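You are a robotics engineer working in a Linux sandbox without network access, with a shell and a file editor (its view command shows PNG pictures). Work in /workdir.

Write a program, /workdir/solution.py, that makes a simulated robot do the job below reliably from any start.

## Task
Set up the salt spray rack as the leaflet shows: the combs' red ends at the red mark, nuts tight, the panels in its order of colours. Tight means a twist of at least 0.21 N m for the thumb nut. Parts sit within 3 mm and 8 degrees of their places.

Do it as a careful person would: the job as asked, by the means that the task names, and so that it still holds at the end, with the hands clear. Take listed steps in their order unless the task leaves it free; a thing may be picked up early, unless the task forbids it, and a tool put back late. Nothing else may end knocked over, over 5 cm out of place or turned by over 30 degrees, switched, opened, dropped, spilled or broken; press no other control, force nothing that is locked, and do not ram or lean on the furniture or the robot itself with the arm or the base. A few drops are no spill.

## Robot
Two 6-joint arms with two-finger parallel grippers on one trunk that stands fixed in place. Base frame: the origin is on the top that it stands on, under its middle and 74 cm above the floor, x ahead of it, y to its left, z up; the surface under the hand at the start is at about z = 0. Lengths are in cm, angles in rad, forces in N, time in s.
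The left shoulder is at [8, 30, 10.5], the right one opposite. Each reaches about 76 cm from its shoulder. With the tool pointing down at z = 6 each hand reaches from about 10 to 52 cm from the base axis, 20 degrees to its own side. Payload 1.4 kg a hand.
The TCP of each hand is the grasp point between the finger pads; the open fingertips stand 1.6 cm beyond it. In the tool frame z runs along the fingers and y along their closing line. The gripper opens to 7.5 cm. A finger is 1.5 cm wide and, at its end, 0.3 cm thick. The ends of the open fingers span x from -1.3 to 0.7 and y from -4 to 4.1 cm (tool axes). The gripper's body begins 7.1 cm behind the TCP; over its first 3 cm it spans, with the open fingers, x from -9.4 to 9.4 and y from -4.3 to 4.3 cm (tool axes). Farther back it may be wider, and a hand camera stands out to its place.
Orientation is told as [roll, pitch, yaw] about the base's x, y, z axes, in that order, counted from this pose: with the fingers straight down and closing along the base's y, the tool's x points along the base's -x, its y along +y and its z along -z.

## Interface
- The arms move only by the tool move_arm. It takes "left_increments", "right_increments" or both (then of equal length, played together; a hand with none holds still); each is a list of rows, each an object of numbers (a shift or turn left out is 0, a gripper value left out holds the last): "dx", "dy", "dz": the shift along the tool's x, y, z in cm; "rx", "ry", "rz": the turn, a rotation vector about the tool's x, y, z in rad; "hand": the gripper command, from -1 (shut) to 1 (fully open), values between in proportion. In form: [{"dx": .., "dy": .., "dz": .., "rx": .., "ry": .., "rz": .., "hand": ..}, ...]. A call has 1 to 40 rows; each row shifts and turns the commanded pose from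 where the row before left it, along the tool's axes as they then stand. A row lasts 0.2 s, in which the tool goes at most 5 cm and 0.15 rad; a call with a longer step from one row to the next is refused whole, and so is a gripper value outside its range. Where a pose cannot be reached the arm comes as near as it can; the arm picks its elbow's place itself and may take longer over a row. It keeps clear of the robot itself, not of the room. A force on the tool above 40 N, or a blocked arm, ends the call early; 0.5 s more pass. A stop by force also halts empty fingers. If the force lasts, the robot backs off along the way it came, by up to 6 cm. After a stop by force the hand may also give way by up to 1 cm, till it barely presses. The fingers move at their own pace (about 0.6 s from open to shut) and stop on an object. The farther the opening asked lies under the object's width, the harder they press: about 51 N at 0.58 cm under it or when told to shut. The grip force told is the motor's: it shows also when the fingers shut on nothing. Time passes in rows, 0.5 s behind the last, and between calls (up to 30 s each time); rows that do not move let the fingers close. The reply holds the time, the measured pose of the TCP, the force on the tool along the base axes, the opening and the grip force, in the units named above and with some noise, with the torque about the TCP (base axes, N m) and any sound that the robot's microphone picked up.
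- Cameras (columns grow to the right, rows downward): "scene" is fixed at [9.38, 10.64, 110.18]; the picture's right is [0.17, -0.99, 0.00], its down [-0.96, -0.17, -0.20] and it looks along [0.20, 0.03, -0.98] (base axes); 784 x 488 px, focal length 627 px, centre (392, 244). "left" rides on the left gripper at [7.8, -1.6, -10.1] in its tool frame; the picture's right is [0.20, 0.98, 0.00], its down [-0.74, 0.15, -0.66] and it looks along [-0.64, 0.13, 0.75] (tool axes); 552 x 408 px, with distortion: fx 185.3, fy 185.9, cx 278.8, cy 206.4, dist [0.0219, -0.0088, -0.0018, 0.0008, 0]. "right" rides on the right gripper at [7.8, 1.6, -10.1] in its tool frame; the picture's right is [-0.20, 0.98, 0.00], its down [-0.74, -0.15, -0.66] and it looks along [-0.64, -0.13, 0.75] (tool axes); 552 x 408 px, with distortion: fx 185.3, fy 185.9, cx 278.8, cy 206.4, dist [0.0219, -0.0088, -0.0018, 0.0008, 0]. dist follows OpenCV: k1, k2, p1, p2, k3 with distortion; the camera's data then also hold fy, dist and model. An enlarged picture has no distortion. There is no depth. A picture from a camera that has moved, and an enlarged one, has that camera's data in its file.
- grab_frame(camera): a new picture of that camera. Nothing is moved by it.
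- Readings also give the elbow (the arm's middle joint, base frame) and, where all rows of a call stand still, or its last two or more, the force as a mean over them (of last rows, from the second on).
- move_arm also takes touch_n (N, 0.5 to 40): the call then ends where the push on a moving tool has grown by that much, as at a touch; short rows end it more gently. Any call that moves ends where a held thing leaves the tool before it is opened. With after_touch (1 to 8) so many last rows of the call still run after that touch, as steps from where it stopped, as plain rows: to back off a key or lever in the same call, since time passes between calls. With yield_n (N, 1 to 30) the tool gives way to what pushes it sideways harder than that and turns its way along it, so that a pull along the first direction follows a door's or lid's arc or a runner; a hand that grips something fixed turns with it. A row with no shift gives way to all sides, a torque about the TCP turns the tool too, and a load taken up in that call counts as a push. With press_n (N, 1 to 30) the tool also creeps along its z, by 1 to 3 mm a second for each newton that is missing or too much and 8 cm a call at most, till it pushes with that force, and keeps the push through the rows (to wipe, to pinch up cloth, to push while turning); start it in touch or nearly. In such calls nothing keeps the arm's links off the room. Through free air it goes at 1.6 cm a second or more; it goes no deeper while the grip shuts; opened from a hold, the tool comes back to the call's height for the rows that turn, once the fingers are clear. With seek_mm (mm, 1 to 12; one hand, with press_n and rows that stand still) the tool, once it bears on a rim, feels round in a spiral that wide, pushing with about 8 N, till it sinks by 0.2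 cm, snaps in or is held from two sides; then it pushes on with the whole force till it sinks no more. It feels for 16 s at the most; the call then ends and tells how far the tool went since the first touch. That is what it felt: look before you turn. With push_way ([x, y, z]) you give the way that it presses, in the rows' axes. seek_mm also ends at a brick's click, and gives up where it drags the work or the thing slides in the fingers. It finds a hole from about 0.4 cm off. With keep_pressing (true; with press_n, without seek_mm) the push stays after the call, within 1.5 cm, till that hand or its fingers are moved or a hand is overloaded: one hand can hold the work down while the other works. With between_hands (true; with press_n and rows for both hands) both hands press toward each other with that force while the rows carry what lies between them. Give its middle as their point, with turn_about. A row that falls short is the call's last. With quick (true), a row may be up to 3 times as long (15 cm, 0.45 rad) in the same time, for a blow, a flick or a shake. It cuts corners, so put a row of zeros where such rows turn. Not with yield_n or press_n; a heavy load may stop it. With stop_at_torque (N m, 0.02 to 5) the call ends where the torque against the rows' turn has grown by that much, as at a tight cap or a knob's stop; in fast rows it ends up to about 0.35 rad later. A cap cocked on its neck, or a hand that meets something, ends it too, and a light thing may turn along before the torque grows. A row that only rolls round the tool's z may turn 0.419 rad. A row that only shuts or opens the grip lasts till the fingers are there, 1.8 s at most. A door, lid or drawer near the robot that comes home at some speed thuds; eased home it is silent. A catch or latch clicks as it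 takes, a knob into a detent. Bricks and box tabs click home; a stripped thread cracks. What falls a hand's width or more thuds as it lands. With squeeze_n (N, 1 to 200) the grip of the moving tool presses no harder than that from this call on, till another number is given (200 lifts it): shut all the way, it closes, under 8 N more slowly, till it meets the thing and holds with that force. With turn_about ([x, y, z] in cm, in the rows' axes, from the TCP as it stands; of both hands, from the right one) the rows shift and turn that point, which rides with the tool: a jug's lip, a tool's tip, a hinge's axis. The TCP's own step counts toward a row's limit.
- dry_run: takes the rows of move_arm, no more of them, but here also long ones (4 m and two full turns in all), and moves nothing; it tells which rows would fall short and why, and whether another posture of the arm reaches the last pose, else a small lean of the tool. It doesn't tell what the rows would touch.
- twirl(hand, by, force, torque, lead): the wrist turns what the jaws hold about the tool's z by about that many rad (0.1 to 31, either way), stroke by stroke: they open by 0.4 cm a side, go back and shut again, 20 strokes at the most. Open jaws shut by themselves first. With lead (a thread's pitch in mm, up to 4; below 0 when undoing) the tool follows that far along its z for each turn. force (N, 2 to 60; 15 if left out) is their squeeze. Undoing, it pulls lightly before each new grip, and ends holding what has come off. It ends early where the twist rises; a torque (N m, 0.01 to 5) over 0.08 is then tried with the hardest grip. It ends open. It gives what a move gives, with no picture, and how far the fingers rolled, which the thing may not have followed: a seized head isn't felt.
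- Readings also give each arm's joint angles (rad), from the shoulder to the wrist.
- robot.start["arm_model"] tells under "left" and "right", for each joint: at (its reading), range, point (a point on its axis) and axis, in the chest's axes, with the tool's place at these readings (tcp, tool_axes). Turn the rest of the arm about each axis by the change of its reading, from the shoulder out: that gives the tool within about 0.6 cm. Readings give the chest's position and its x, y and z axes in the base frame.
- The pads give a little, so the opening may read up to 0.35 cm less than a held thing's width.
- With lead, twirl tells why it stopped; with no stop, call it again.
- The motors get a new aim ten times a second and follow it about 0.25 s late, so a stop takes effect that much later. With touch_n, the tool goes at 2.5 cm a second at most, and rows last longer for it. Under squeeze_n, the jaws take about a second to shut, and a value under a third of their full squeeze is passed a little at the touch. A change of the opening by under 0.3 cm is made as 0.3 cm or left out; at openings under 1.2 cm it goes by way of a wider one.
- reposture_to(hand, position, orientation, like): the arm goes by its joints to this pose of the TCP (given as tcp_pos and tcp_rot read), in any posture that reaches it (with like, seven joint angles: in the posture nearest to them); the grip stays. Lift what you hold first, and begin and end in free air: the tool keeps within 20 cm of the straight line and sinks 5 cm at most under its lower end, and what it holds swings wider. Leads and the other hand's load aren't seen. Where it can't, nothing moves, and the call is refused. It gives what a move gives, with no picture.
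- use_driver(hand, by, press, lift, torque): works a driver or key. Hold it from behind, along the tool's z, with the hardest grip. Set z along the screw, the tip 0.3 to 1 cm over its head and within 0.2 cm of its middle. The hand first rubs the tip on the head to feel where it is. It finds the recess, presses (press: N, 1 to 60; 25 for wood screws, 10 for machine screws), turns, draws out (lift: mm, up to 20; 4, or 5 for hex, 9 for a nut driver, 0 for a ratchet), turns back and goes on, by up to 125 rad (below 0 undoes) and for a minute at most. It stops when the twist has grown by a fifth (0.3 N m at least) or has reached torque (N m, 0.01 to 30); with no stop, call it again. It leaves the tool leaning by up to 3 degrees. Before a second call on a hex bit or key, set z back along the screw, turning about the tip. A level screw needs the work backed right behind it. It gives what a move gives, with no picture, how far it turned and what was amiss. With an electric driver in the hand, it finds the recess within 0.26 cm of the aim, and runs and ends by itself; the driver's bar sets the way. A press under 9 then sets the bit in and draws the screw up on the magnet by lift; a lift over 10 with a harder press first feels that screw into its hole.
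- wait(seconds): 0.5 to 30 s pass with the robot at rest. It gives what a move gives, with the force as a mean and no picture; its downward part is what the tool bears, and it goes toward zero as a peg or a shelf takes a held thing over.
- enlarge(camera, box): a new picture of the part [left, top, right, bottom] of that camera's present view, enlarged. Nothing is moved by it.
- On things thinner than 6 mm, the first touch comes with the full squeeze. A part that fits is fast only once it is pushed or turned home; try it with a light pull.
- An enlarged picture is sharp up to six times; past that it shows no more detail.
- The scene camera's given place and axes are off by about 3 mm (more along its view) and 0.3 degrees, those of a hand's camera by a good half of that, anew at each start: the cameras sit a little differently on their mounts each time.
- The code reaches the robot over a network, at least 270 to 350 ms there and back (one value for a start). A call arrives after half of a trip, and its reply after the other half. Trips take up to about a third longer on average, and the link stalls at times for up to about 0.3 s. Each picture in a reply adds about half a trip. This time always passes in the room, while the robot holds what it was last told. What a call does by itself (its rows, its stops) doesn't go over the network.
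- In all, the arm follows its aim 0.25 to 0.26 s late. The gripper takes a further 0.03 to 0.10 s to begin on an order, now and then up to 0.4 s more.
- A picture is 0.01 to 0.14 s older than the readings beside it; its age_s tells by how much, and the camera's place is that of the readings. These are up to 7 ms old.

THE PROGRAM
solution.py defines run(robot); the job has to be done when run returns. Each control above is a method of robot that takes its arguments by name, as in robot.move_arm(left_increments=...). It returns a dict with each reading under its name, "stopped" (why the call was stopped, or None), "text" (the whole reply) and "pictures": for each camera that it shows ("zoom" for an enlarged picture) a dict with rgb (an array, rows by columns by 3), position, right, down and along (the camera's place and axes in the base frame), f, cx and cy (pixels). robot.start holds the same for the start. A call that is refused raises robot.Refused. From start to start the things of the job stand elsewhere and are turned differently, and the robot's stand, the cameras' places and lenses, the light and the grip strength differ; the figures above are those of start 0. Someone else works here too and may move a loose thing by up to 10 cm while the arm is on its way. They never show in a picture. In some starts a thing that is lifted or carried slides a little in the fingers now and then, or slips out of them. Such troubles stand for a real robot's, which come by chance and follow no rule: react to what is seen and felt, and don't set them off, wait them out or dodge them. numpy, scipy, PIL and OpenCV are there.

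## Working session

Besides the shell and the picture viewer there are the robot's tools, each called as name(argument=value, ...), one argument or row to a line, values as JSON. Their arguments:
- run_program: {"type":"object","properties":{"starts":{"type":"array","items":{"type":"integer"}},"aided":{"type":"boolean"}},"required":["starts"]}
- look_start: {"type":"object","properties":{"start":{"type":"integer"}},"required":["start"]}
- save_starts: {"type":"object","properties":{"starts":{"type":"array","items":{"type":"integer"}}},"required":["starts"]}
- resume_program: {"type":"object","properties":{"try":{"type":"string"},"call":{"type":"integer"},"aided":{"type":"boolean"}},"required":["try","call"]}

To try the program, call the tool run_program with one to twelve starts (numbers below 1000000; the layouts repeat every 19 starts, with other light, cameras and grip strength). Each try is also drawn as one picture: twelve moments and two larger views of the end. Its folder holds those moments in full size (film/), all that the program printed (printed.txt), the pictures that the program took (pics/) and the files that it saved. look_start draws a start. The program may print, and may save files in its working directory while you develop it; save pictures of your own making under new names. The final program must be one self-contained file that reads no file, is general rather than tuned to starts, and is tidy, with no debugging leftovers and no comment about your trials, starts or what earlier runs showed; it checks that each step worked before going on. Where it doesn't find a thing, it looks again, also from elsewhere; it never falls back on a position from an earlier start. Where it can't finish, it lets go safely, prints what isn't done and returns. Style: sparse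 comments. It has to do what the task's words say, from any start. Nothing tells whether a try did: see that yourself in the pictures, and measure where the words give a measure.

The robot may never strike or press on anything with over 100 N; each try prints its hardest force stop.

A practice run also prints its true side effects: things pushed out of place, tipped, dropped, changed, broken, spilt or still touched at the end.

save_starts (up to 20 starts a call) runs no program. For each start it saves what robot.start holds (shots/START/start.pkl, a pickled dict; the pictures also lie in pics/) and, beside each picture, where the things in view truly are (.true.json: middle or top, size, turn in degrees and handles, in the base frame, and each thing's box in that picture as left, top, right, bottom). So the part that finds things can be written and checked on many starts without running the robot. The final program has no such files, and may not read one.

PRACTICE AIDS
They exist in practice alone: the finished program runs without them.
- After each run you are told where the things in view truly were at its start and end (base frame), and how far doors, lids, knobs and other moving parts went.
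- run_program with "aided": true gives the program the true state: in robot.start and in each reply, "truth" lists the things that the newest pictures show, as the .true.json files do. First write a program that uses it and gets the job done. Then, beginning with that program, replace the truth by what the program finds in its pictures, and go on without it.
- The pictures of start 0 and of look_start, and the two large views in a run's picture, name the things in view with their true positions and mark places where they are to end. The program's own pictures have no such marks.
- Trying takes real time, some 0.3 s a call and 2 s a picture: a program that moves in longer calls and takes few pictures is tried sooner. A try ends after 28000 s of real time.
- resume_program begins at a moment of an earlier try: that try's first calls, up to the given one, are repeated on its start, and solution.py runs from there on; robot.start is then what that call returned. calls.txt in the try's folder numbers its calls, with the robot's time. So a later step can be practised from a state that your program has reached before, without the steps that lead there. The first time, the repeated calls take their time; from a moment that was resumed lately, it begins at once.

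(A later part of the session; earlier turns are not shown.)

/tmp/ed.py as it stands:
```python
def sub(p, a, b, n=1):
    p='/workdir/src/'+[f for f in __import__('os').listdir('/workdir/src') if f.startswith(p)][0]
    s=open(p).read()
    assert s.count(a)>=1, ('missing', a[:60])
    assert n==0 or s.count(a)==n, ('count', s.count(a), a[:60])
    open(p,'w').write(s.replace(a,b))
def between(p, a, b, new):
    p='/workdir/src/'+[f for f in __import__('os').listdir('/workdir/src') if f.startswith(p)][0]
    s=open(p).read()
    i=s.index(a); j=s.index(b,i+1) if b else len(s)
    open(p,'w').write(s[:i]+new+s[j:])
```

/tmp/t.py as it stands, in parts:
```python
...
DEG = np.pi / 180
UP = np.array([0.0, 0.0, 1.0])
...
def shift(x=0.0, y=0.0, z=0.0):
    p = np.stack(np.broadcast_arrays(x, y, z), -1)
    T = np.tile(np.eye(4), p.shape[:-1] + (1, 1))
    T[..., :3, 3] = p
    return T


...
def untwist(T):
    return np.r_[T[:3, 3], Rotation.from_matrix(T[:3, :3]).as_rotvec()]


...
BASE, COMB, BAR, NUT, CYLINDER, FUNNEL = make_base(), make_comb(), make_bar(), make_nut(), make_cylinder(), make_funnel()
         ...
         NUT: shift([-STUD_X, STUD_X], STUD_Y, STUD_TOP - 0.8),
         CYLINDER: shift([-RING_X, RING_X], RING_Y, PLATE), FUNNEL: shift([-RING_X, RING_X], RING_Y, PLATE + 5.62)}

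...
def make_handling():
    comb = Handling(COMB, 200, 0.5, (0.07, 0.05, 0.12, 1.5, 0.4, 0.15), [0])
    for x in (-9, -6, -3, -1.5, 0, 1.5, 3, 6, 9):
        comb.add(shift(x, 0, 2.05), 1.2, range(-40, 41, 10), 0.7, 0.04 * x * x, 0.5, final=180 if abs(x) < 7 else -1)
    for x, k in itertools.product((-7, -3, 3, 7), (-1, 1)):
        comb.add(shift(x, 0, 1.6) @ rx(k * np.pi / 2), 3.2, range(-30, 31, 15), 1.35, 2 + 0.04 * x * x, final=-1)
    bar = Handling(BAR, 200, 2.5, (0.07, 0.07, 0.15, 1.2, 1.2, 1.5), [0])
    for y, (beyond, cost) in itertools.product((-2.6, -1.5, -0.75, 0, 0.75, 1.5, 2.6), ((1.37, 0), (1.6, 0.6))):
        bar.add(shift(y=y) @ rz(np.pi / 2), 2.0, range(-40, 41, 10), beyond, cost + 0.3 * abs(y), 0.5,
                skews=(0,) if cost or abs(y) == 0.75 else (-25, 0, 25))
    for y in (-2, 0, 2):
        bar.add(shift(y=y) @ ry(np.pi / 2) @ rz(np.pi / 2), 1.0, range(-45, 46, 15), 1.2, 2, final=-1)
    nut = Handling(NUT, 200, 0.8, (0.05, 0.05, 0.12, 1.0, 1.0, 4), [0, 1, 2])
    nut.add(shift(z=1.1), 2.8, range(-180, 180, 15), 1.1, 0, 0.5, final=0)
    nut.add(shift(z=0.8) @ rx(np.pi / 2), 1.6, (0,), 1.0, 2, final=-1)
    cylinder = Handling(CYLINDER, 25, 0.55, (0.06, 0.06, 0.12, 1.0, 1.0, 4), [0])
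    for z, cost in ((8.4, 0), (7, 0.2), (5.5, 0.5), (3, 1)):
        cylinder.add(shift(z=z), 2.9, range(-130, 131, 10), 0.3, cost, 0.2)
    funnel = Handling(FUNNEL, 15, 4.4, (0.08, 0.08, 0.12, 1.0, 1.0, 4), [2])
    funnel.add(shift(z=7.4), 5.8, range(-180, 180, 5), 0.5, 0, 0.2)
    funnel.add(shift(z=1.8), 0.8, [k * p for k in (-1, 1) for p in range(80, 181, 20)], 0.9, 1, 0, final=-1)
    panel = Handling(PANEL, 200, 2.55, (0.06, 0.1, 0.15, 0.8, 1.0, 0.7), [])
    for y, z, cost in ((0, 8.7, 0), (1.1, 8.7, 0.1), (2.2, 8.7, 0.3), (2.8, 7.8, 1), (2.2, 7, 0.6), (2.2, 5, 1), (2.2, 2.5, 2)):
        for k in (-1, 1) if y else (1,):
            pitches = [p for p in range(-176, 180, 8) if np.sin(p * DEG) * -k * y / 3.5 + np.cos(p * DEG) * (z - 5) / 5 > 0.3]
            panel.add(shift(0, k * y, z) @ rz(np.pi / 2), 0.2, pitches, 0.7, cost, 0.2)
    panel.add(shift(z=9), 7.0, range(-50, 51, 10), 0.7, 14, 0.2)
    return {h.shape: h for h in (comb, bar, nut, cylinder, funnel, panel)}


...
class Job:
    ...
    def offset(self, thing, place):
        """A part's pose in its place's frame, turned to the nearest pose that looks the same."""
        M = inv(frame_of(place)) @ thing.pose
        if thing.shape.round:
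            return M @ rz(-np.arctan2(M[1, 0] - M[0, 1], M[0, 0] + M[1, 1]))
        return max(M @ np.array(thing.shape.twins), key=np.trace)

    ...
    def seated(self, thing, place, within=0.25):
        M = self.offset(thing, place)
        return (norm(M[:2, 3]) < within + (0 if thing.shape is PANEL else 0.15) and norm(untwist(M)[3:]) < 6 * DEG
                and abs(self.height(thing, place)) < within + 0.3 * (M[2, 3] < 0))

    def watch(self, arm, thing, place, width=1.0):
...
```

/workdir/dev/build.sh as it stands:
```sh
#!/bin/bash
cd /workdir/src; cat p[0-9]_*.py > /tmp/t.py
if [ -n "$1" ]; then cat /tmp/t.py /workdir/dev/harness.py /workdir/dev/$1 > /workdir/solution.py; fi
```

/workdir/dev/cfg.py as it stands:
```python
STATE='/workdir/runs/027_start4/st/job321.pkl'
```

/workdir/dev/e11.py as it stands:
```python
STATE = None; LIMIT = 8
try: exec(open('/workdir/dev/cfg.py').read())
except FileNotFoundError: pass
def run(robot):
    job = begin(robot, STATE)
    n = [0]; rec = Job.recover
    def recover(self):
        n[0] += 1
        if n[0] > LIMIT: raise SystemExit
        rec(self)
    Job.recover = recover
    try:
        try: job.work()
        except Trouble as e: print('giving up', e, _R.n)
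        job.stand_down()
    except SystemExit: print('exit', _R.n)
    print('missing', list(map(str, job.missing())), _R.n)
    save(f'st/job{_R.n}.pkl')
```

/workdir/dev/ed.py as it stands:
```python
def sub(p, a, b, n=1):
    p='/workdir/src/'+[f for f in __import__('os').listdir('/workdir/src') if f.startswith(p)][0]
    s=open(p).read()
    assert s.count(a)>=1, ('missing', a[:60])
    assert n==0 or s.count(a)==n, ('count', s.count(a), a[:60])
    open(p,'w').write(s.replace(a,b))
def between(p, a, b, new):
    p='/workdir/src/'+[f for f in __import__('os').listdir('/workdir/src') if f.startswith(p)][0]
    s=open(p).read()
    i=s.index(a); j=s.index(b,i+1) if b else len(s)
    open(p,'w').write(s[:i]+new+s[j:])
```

```bash
cd /workdir/runs/033_start4; cut -c1-170 log.txt | grep -v " look \| glide\|settle\| open\| shut" | head -120
```

```text
 321   525s  deliver* [cylinder5 cylinder6] place(base [-7.5  5.1  1.4])
 321   525s   plan cylinder5 [0.40 way(0.1 left f17 t4 o4.9) [place(base [-7.5  5.1  1.4]) [0. 0. 0.]]]
 321   525s   plan cylinder6 [3.24 way(1.4 left f59 t22 o4.9) [place(base [-7.5  5.1  1.4]) [0. 0. 0.]]]
 321   525s   pick* cylinder5 way(0.1 left f17 t4 o4.9)
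 321   525s    park right
 321   525s    grasp cylinder5 way(0.1 left f17 t4 o4.9)
 324   534s     travel left [36.24  4.   14.07] [-21.  30. -12. -12. -38.  77.]
 334   547s    check_hold left
 335   547s   plan cylinder5 [0.44 way(0.0 left f17 t0 o0.0) [place(base [-7.5  5.1  1.4]) [0. 0. 0.]]]
 335   547s   insert* cylinder5 place(base [-7.5  5.1  1.4]) [0. 0. 0.]
 335   547s    bring left cylinder5 place(base [-7.5  5.1  1.4]) [0. 0. 0.]
 335   547s     park right
 337   553s     travel left [35.72 29.56 14.55] [ 27.  -5.  30. -30. -39.  95.]
 339   553s      = watch True [0.25 0.03 4.67] [ 0.1  -0.18  0.  ] sd [0.03 0.05 0.06] [0.3  0.13 0.99]
 341   558s    enter left cylinder5 place(base [-7.5  5.1  1.4]) .
 342   558s      = watch True [ 0.05 -0.02  1.12] [ 0.28 -0.12  0.  ] sd [0.03 0.05 0.05] [0.26 0.12 0.99]
 347   565s      touch -0.56 [ 0.09  0.02 -0.05] [-0.79 -0.59  0.  ] aim [0. 0. 0.]
 347   565s    push_home left cylinder5 place(base [-7.5  5.1  1.4]) .
 350   567s      = watch True [-0.   -0.04 -0.06] [0.1  0.29 0.  ] sd [0.04 0.05 0.06] [0.3  0.18 1.04]
 350   567s    leave left cylinder5 place(base [-7.5  5.1  1.4])
 351   569s     let_go left cylinder5
 355   573s      = watch True [-0.   -0.01 -0.08] [0.07 0.18 0.  ] sd [0.04 0.04 0.07] [0.17 0.16 1.91]
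 355   573s  deliver* [cylinder6] place(base [7.5 5.1 1.4])
 355   573s   plan cylinder6 [1.83 way(0.9 right f43 t18 o4.9) [place(base [7.5 5.1 1.4]) [0. 0. 0.]]]
 355   573s   pick* cylinder6 way(0.9 right f43 t18 o4.9)
 355   573s    park left
 357   580s     travel left [23.57 29.89 24.28] [ -0. -29.   9.  -9.   1.   0.]
 357   580s    grasp cylinder6 way(0.9 right f43 t18 o4.9)
 360   588s     travel right [53.94 -9.8  11.42] [  4.  48. -30. -25.  54. -97.]
 374   606s    check_hold right
 375   606s   plan cylinder6 [1.05 way(0.0 right f43 t0 o0.0) [place(base [7.5 5.1 1.4]) [0. 0. 0.]]]
 375   606s   insert* cylinder6 place(base [7.5 5.1 1.4]) [0. 0. 0.]
 375   606s    bring right cylinder6 place(base [7.5 5.1 1.4]) [0. 0. 0.]
 375   606s     park left
 377   611s     travel right [36.06 14.32 13.16] [  38.   50.  -37.  -24.   54. -102.]
 379   611s      = watch True [ 0.25 -0.24  4.47] [-0.7  -0.44  0.  ] sd [0.03 0.03 0.05] [0.15 0.12 1.  ]
 381   615s    enter right cylinder6 place(base [7.5 5.1 1.4]) .
 382   615s      = watch True [-0.12  0.19  1.26] [-0.25  0.01 -0.  ] sd [0.03 0.03 0.04] [0.15 0.1  0.99]
 388   622s      = watch True [-0.2  -0.23  0.76] [ 0.02  0.64 -0.  ] sd [0.03 0.03 0.04] [0.14 0.11 0.99]
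 394   630s      = watch True [-0.11 -0.08  0.77] [-0.28  0.43  0.  ] sd [0.02 0.03 0.04] [0.14 0.11 0.99]
 398   637s      touch -0.67 [ 0.07 -0.09 -0.15] [-0.84 -0.03  0.  ] aim [0. 0. 0.]
 398   637s    push_home right cylinder6 place(base [7.5 5.1 1.4]) .
 401   639s      = watch True [-0.06  0.   -0.03] [-0.56  0.44 -0.  ] sd [0.04 0.03 0.05] [0.19 0.18 1.04]
 401   639s    leave right cylinder6 place(base [7.5 5.1 1.4])
 402   641s     let_go right cylinder6
 406   645s      = watch True [-0.08  0.01 -0.08] [-0.03  0.11 -0.  ] sd [0.04 0.04 0.06] [0.16 0.16 1.91]
 406   645s  deliver* [funnel3 funnel4] place(base [-7.5   5.1   7.02])
 406   645s   plan funnel3 [0.99 way(0.4 left f27 t20 o7.5) [place(base [-7.5   5.1   7.02]) [0. 0. 0.]]]
 406   645s   plan funnel4 [3.12 way(1.4 left f22 t21 o7.5) [place(base [-7.5   5.1   7.02]) [0. 0. 0.]]]
 406   645s   pick* funnel3 way(0.4 left f27 t20 o7.5)
 406   645s    park right
 408   652s     travel right [ 23.89 -30.13  24.12] [  0. -29.   8.  -8.   0.  -0.]
 408   652s    grasp funnel3 way(0.4 left f27 t20 o7.5)
 411   657s     travel left [20.38  2.12 13.95] [-64.  -5.  16. -39.   2.   3.]
 422   671s    check_hold left
 423   671s   plan funnel3 [0.52 way(0.0 left f27 t0 o0.0) [place(base [-7.5   5.1   7.02]) [0. 0. 0.]]]
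 423   671s   insert* funnel3 place(base [-7.5   5.1   7.02]) [0. 0. 0.]
 423   671s    bring left funnel3 place(base [-7.5   5.1   7.02]) [0. 0. 0.]
 423   671s     park right
 425   676s     travel left [36.03 29.43 23.23] [ -1.  -3.  -7. -16.   1.   2.]
 427   676s      = watch True [0.07 0.3  8.62] [ 0.66 -0.04 -0.  ] sd [0.04 0.03 0.03] [0.11 0.16 1.  ]
 429   680s    enter left funnel3 place(base [-7.5   5.1   7.02]) .
 430   680s      = watch True [ 0.03 -0.04  5.1 ] [0.4  0.04 0.  ] sd [0.04 0.02 0.04] [0.1  0.15 1.  ]
 433   684s      = watch True [-0.06 -0.03  4.68] [ 0.28  0.29 -0.  ] sd [0.04 0.02 0.04] [0.1  0.13 1.  ]
 435   686s      touch -0.62 [-0.04 -0.    3.78] [-1.51  0.38  0.  ] aim [0. 0. 0.]
 435   686s    push_home left funnel3 place(base [-7.5   5.1   7.02]) .
 442   696s      = watch True [-0.06  0.28  0.04] [ 0.82 -0.01  0.  ] sd [0.07 0.03 0.05] [0.19 0.33 1.05]
 442   696s    leave left funnel3 place(base [-7.5   5.1   7.02])
 443   697s     let_go left funnel3
 447   701s      = watch True [-0.05  0.29 -0.03] [1.7  0.39 0.  ] sd [0.06 0.04 0.05] [0.23 0.29 3.17]
 447   701s  deliver* [funnel4] place(base [7.5  5.1  7.02])
 447   701s   plan funnel4 [1.93 way(0.8 right f45 t18 o7.5) [place(base [7.5  5.1  7.02]) [0. 0. 0.]]]
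 447   701s   pick* funnel4 way(0.8 right f45 t18 o7.5)
 447   701s    park left
 449   705s     travel left [23.42 29.69 24.43] [ -1. -28.   8.  -8.   0.   1.]
 449   705s    grasp funnel4 way(0.8 right f45 t18 o7.5)
 452   713s     travel right [ 43.62 -24.74   9.26] [-19.  43.  -4.  -9.  63. -52.]
 467   730s    check_hold right
 468   730s   plan funnel4 [1.51 way(0.0 right f45 t0 o0.0) [place(base [7.5  5.1  7.02]) [0. 0. 0.]]]
 468   730s   insert* funnel4 place(base [7.5  5.1  7.02]) [0. 0. 0.]
 468   730s    bring right funnel4 place(base [7.5  5.1  7.02]) [0. 0. 0.]
 468   730s     park left
 470   735s     travel right [36.76 14.19 22.93] [  36.   50.  -46.  -18.   74. -105.]
 472   735s      = watch True [ 0.29 -0.23  8.19] [-1.46 -1.46  0.  ] sd [0.05 0.03 0.05] [0.21 0.2  0.99]
 474   740s    enter right funnel4 place(base [7.5  5.1  7.02]) .
 475   740s      = watch True [-0.12  0.32  4.33] [-0.6 -0.9  0. ] sd [0.07 0.04 0.05] [0.24 0.4  1.04]
 479   744s      = watch True [-0.02 -0.13  4.96] [0.08 0.68 0.  ] sd [0.05 0.03 0.05] [0.18 0.24 1.04]
 483   751s      touch -0.93 [0.01 0.08 3.46] [-0.56 -0.89 -0.  ] aim [0. 0. 0.]
 483   751s    push_home right funnel4 place(base [7.5  5.1  7.02]) .
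 489   758s      = watch True [-0.3   0.31  0.21] [ 0.57  1.17 -0.  ] sd [0.07 0.04 0.05] [0.26 0.41 1.08]
 491   761s      = watch True [-0.41  0.16  0.23] [-0.22  2.05  0.  ] sd [0.07 0.04 0.05] [0.27 0.39 1.12]
 491   761s    draw_out right funnel4 place(base [7.5  5.1  7.02]) 0.50
 493   766s    enter right funnel4 place(base [7.5  5.1  7.02]) .
 494   766s      = watch True [-0.42  0.44  5.38] [ 0.93  2.03 -0.  ] sd [0.06 0.03 0.05] [0.21 0.28 1.12]
 499   771s      = watch True [0.07 0.01 4.74] [ 0.55 -0.3   0.  ] sd [0.05 0.03 0.05] [0.17 0.24 1.12]
 500   774s      touch -0.77 [-0.06  0.24  3.63] [ 0.19 -0.55  0.  ] aim [0. 0. 0.]
 500   774s    push_home right funnel4 place(base [7.5  5.1  7.02]) .
 506   781s      = watch True [-0.2   0.23  0.28] [0.25 0.48 0.  ] sd [0.07 0.04 0.05] [0.26 0.4  1.16]
 508   784s      = watch True [-0.44  0.22  0.27] [-0.03  2.16 -0.  ] sd [0.07 0.04 0.05] [0.27 0.4  1.2 ]
 508   784s    draw_out right funnel4 place(base [7.5  5.1  7.02]) 0.50
 510   788s    enter right funnel4 place(base [7.5  5.1  7.02]) .
 511   788s      = watch True [-0.46  0.5   4.95] [0.91 1.79 0.  ] sd [0.06 0.03 0.05] [0.22 0.29 1.19]
 524   803s      = watch True [ 0.05 -0.02  5.39] [0.69 0.03 0.  ] sd [0.05 0.03 0.05] [0.18 0.25 1.19]
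 534   816s      = watch True [ 0.04 -0.25  5.15] [ 0.54  0.45 -0.  ] sd [0.04 0.03 0.04] [0.17 0.22 1.19]
 544   830s      = watch True [-0.11 -0.07  5.23] [ 0.53  0.19 -0.  ] sd [0.04 0.03 0.04] [0.16 0.2  1.18]
 556   844s      touch -1.44 [-0.05  0.25  2.95] [-0.39 -0.5   0.  ] aim [0. 0. 0.]
 556   844s    push_home right funnel4 place(base [7.5  5.1  7.02]) .
 562   851s      = watch True [-0.16 -0.09  0.28] [-0.9   1.72 -0.  ] sd [0.07 0.04 0.05] [0.26 0.4  1.22]
 564   854s      = watch True [-0.22 -0.07  0.28] [-0.76  2.15  0.  ] sd [0.07 0.04 0.05] [0.28 0.41 1.26]
 564   854s    draw_out right funnel4 place(base [7.5  5.1  7.02]) 0.50
 566   859s    draw_out right funnel4 place(base [7.5  5.1  7.02]) 1.20
 567   861s   insert TROUBLE the funnel does not go down in its place
 567   861s   recover
 568   862s   plan funnel4 [1.93 way(0.0 right f45 t0 o0.0) [place(base [7.5  5.1  7.02]) [0. 0. 0.]]]
 568   862s   insert* funnel4 place(base [7.5  5.1  7.02]) [0. 0. 0.]
 568   862s    bring right funnel4 place(base [7.5  5.1  7.02]) [0. 0. 0.]
 568   862s     park left
 570   865s     travel right [36.58 14.25 22.53] [  36.   48.  -40.  -26.   76. -107.]
 572   865s      = watch True [-0.07 -0.02  8.07] [-0.2  -0.82 -0.  ] sd [0.04 0.03 0.05] [0.19 0.21 1.25]
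 574   870s    enter right funnel4 place(base [7.5  5.1  7.02]) .
```

View /workdir/runs/033_start4/film.png

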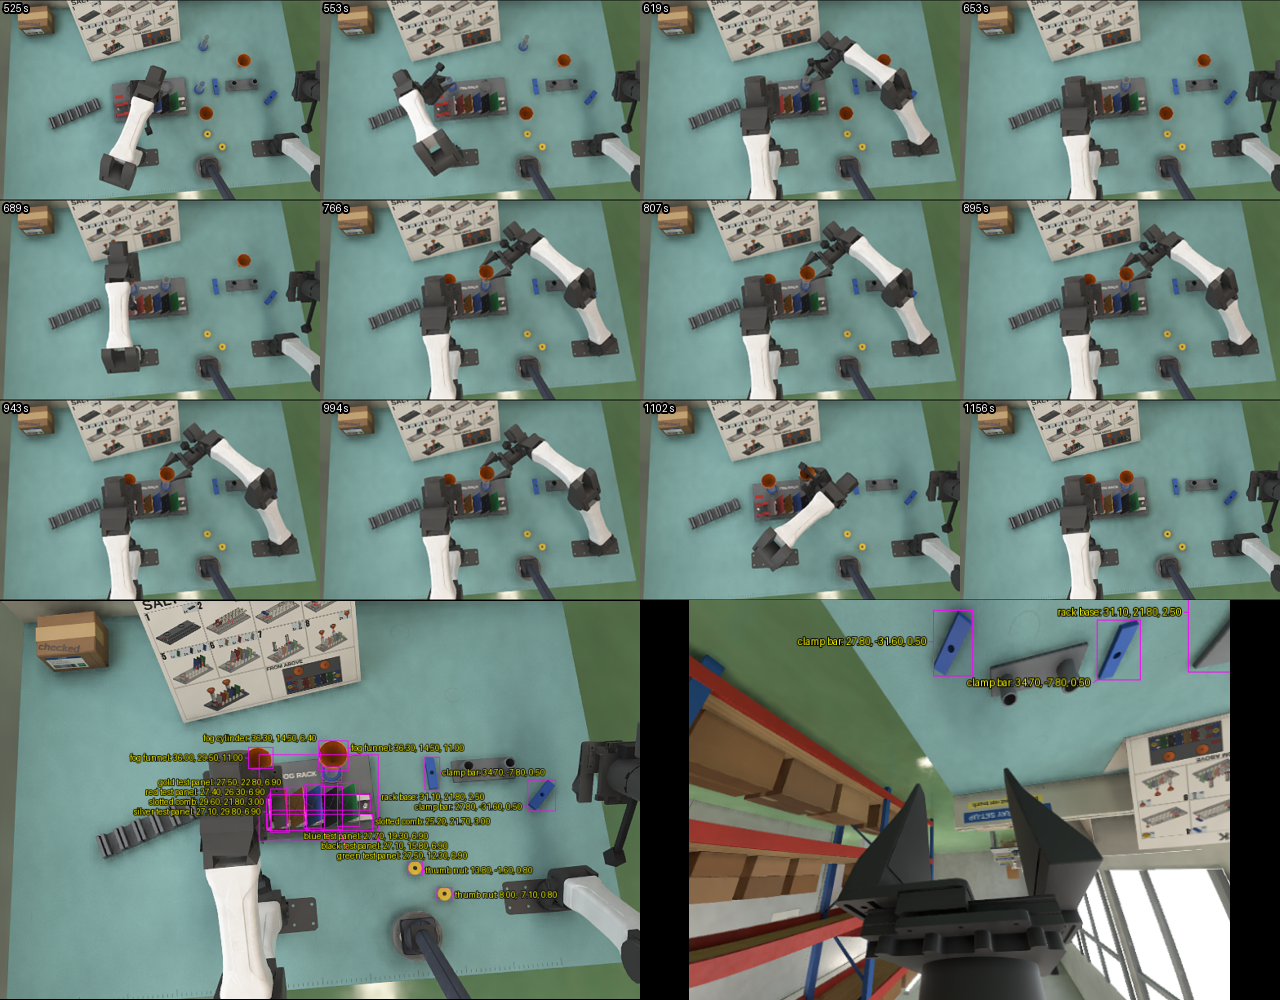

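```bash
cd /workdir/runs/033_start4; cut -c1-200 log.txt | grep -v " glide\|settle\| open\| shut" | tail -32
```

```text
 708  1080s     park right
 711  1091s     travel left [36.12 14.44 23.7 ] [ -52.    3.   -1.  -10.   36. -100.]
 712  1091s     look left  {leaflet0:True base1:True block2:True funnel3:True funnel4:True cylinder5:True comb7:True comb8:True red panel14:True silver panel17:True black panel18:True gold panel19:Tru
 713  1091s     look left zoom {base1:True funnel3:True cylinder5:True comb7:True comb8:True red panel14:True silver panel17:True black panel18:True gold panel19:True funnel4:True}
 713  1091s      = watch True [ 0.04 -0.53  8.34] [-1.73  1.46 -0.  ] sd [0.08 0.09 0.05] [0.69 0.61 1.  ]
 715  1096s    enter left funnel4 place(base [7.5  5.1  7.02]) .
 716  1096s     look left zoom {base1:True cylinder5:True comb7:True green panel16:True gold panel19:True funnel4:True}
 716  1096s      = watch True [ 0.16 -0.26  5.27] [-1.6  -0.12 -0.  ] sd [0.1  0.09 0.06] [0.66 0.73 1.04]
 718  1098s     look left zoom {base1:True cylinder5:True comb7:True green panel16:True gold panel19:True funnel4:True}
 718  1098s      = watch True [-0.15 -0.17  4.77] [-1.17 -0.02  0.  ] sd [0.07 0.07 0.05] [0.53 0.48 1.04]
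 722  1104s      touch -0.85 [0.02 0.08 3.54] [-1.09  1.46  0.  ] aim [0. 0. 0.]
 722  1104s    push_home left funnel4 place(base [7.5  5.1  7.02]) .
 729  1112s     look left zoom {base1:True cylinder5:True comb7:True blue panel15:True green panel16:True gold panel19:True funnel4:True}
 729  1112s      = watch True [ 0.2  -0.06  0.01] [-0.69  0.27 -0.  ] sd [0.08 0.07 0.06] [0.52 0.59 1.09]
 729  1112s    leave left funnel4 place(base [7.5  5.1  7.02])
 730  1114s     let_go left funnel4
 734  1118s     look left zoom {base1:True funnel4:True cylinder5:True comb7:True green panel16:True black panel18:True gold panel19:True}
 734  1118s      = watch True [0.07 0.01 0.06] [ 0.42 -0.82 -0.  ] sd [0.08 0.07 0.05] [0.58 0.63 3.18]
 734  1118s  inspect*
 734  1118s   look_at [29.76 27.81  5.03] 12
 734  1118s    park right
 739  1132s    travel left [22.39 28.66 14.2 ] [ 49. -43.  50. -19. -39.  47.]
 740  1132s    look left  {leaflet0:True base1:True funnel3:True cylinder5:True comb7:True comb8:True red panel14:True blue panel15:True silver panel17:True black panel18:True gold panel19:True}
 741  1132s    look left zoom {leaflet0:True base1:True funnel3:True cylinder5:True cylinder6:True comb7:True comb8:True red panel14:True blue panel15:True green panel16:True silver panel17:True black
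 741  1132s   look_at [30.1  15.82  5.  ] 12
 741  1132s    park right
 746  1148s    travel left [26.09 10.78 16.96] [-66.   1.  10. -12.  24. -65.]
 747  1148s    look left  {leaflet0:True base1:True funnel4:True cylinder6:True comb7:True comb8:True red panel14:True blue panel15:True green panel16:True black panel18:True gold panel19:True}
 748  1148s    look left zoom {base1:True funnel4:True cylinder6:True comb7:True comb8:True red panel14:True blue panel15:True green panel16:True black panel18:True gold panel19:True}
 748  1148s  park left
 750  1156s   travel left [23.52 30.   24.11] [  0. -29.   8.  -8.   0.   0.]
 750  1156s  park right
```

```bash
cd /workdir/runs/033_start4; cut -c1-200 log.txt | grep -v " glide\|settle\| open\| shut\| look " | grep -n -A28 "insert TROUBLE" | tail -42
```

```text
129- 603   910s      = watch True [-0.12 -0.18  4.27] [-1.91  0.89  0.  ] sd [0.06 0.03 0.05] [0.22 0.3  1.31]
130- 612   923s      = watch True [-0.03  0.28  4.17] [ 0.29 -0.02 -0.  ] sd [0.05 0.03 0.04] [0.19 0.25 1.31]
131- 621   936s      = watch True [-0.03 -0.08  4.94] [ 0.59 -0.17  0.  ] sd [0.04 0.03 0.05] [0.18 0.22 1.31]
132- 626   945s      touch -0.95 [0.05 0.01 3.44] [-0.72 -0.55  0.  ] aim [0. 0. 0.]
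133- 626   945s    push_home right funnel4 place(base [7.5  5.1  7.02]) .
134- 633   952s      = watch True [-0.28  0.01  0.32] [0.38 1.51 0.  ] sd [0.07 0.04 0.05] [0.26 0.38 1.34]
135- 635   955s      = watch True [-0.27  0.01  0.31] [ 0.14  2.23 -0.  ] sd [0.07 0.04 0.05] [0.28 0.38 1.37]
136- 635   955s    draw_out right funnel4 place(base [7.5  5.1  7.02]) 0.50
137- 637   960s    enter right funnel4 place(base [7.5  5.1  7.02]) .
138- 638   960s      = watch True [-0.21  0.2   4.37] [ 0.79  2.04 -0.  ] sd [0.06 0.03 0.05] [0.22 0.28 1.37]
139- 648   973s      = watch True [ 0.02 -0.15  4.81] [ 0.11  0.21 -0.  ] sd [0.05 0.03 0.05] [0.2  0.24 1.37]
140- 650   977s      touch -0.83 [ 0.   -0.05  3.56] [-0.67 -0.78  0.  ] aim [0. 0. 0.]
--
146: 661   994s   insert TROUBLE the funnel does not go down in its place
147- 661   994s   recover
148- 662   995s   plan funnel4 [13.05 way(0.0 right f45 t0 o0.0) [[32.75 -5.7  18.27] way(0.0 left f28 t18 o7.5)]]
149- 662   995s   hand_over* funnel4 [32.75 -5.7  18.27] way(0.0 left f28 t18 o7.5)
150- 662   995s    park left
151- 664  1001s    travel right [32.78 -5.72 18.03] [ 33.   6.  -3. -25.   9. -51.]
152- 664  1001s    check_hold right
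153- 665  1001s    grasp funnel4 way(0.0 left f28 t18 o7.5)
154- 666  1002s     travel TROUBLE no clear way for the left arm
155- 666  1002s    grasp TROUBLE no clear way for the left arm
156- 666  1002s    park left
157- 666  1002s   hand_over TROUBLE no clear way for the left arm
158- 666  1002s   recover
159- 667  1017s   insert* funnel4 place(stand [4.5 0.  1. ]) [0. 0. 0.]
160- 667  1017s    bring right funnel4 place(stand [4.5 0.  1. ]) [0. 0. 0.]
161- 667  1017s     park left
162- 669  1025s     travel right [ 34.15 -14.74  16.38] [ 61.   5.  33. -36. -63.  87.]
163- 671  1025s      = watch True [ 0.02 -0.03  7.24] [ 4.02 -1.64  0.  ] sd [0.06 0.04 0.07] [0.25 0.22 1.99]
164- 673  1029s    enter right funnel4 place(stand [4.5 0.  1. ]) .
165- 674  1029s      = watch True [0.26 0.18 4.06] [ 0.47 -2.2   0.  ] sd [0.05 0.05 0.05] [0.27 0.25 2.01]
166- 677  1033s      = watch True [0.12 0.01 4.14] [-0.18 -0.94 -0.  ] sd [0.05 0.04 0.05] [0.22 0.21 2.01]
167- 680  1037s      touch -0.83 [-0.14  0.12  2.96] [1.21 1.31 0.  ] aim [0. 0. 0.]
168- 680  1037s    push_home right funnel4 place(stand [4.5 0.  1. ]) .
169- 686  1043s      = watch True [-0.11 -0.21  0.05] [-1.48 -0.09  0.  ] sd [0.07 0.05 0.05] [0.29 0.4  2.03]
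170- 686  1043s    leave right funnel4 place(stand [4.5 0.  1. ])
171- 687  1045s     let_go right funnel4
172- 691  1049s      = watch True [-0.14 -0.28 -0.08] [-0.01  0.37 -0.  ] sd [0.06 0.04 0.05] [0.28 0.3  3.61]
173- 691  1049s   plan funnel4 [2.18 way(1.5 left f40 t18 o7.5) [place(base [7.5  5.1  7.02]) [0. 0. 0.]]]
174- 691  1049s   pick* funnel4 way(1.5 left f40 t18 o7.5)
```

```bash
cd /workdir/dev; python - <<'E'
from ed import *
sub('p7','''        M = self.offset(thing, place)
        return (norm(M[:2, 3]) < within''','''        M = self.offset(thing, place)
        if thing.shape is FUNNEL:
            return norm((M @ shift(z=4))[:3, 3] - 4 * UP) < within + 0.25 and norm(untwist(M)[3:]) < 5 * DEG
        return (norm(M[:2, 3]) < within''')
sub('p6','(0.08, 0.08, 0.12, 1.0, 1.0, 4)','(0.2, 0.2, 0.25, 1.2, 1.2, 4)')
sub('p2','PLATE + 5.62','PLATE + 5.68')
E
echo "STATE=None" > cfg.py; ./build.sh e11.py
```

```text
(no output)
```

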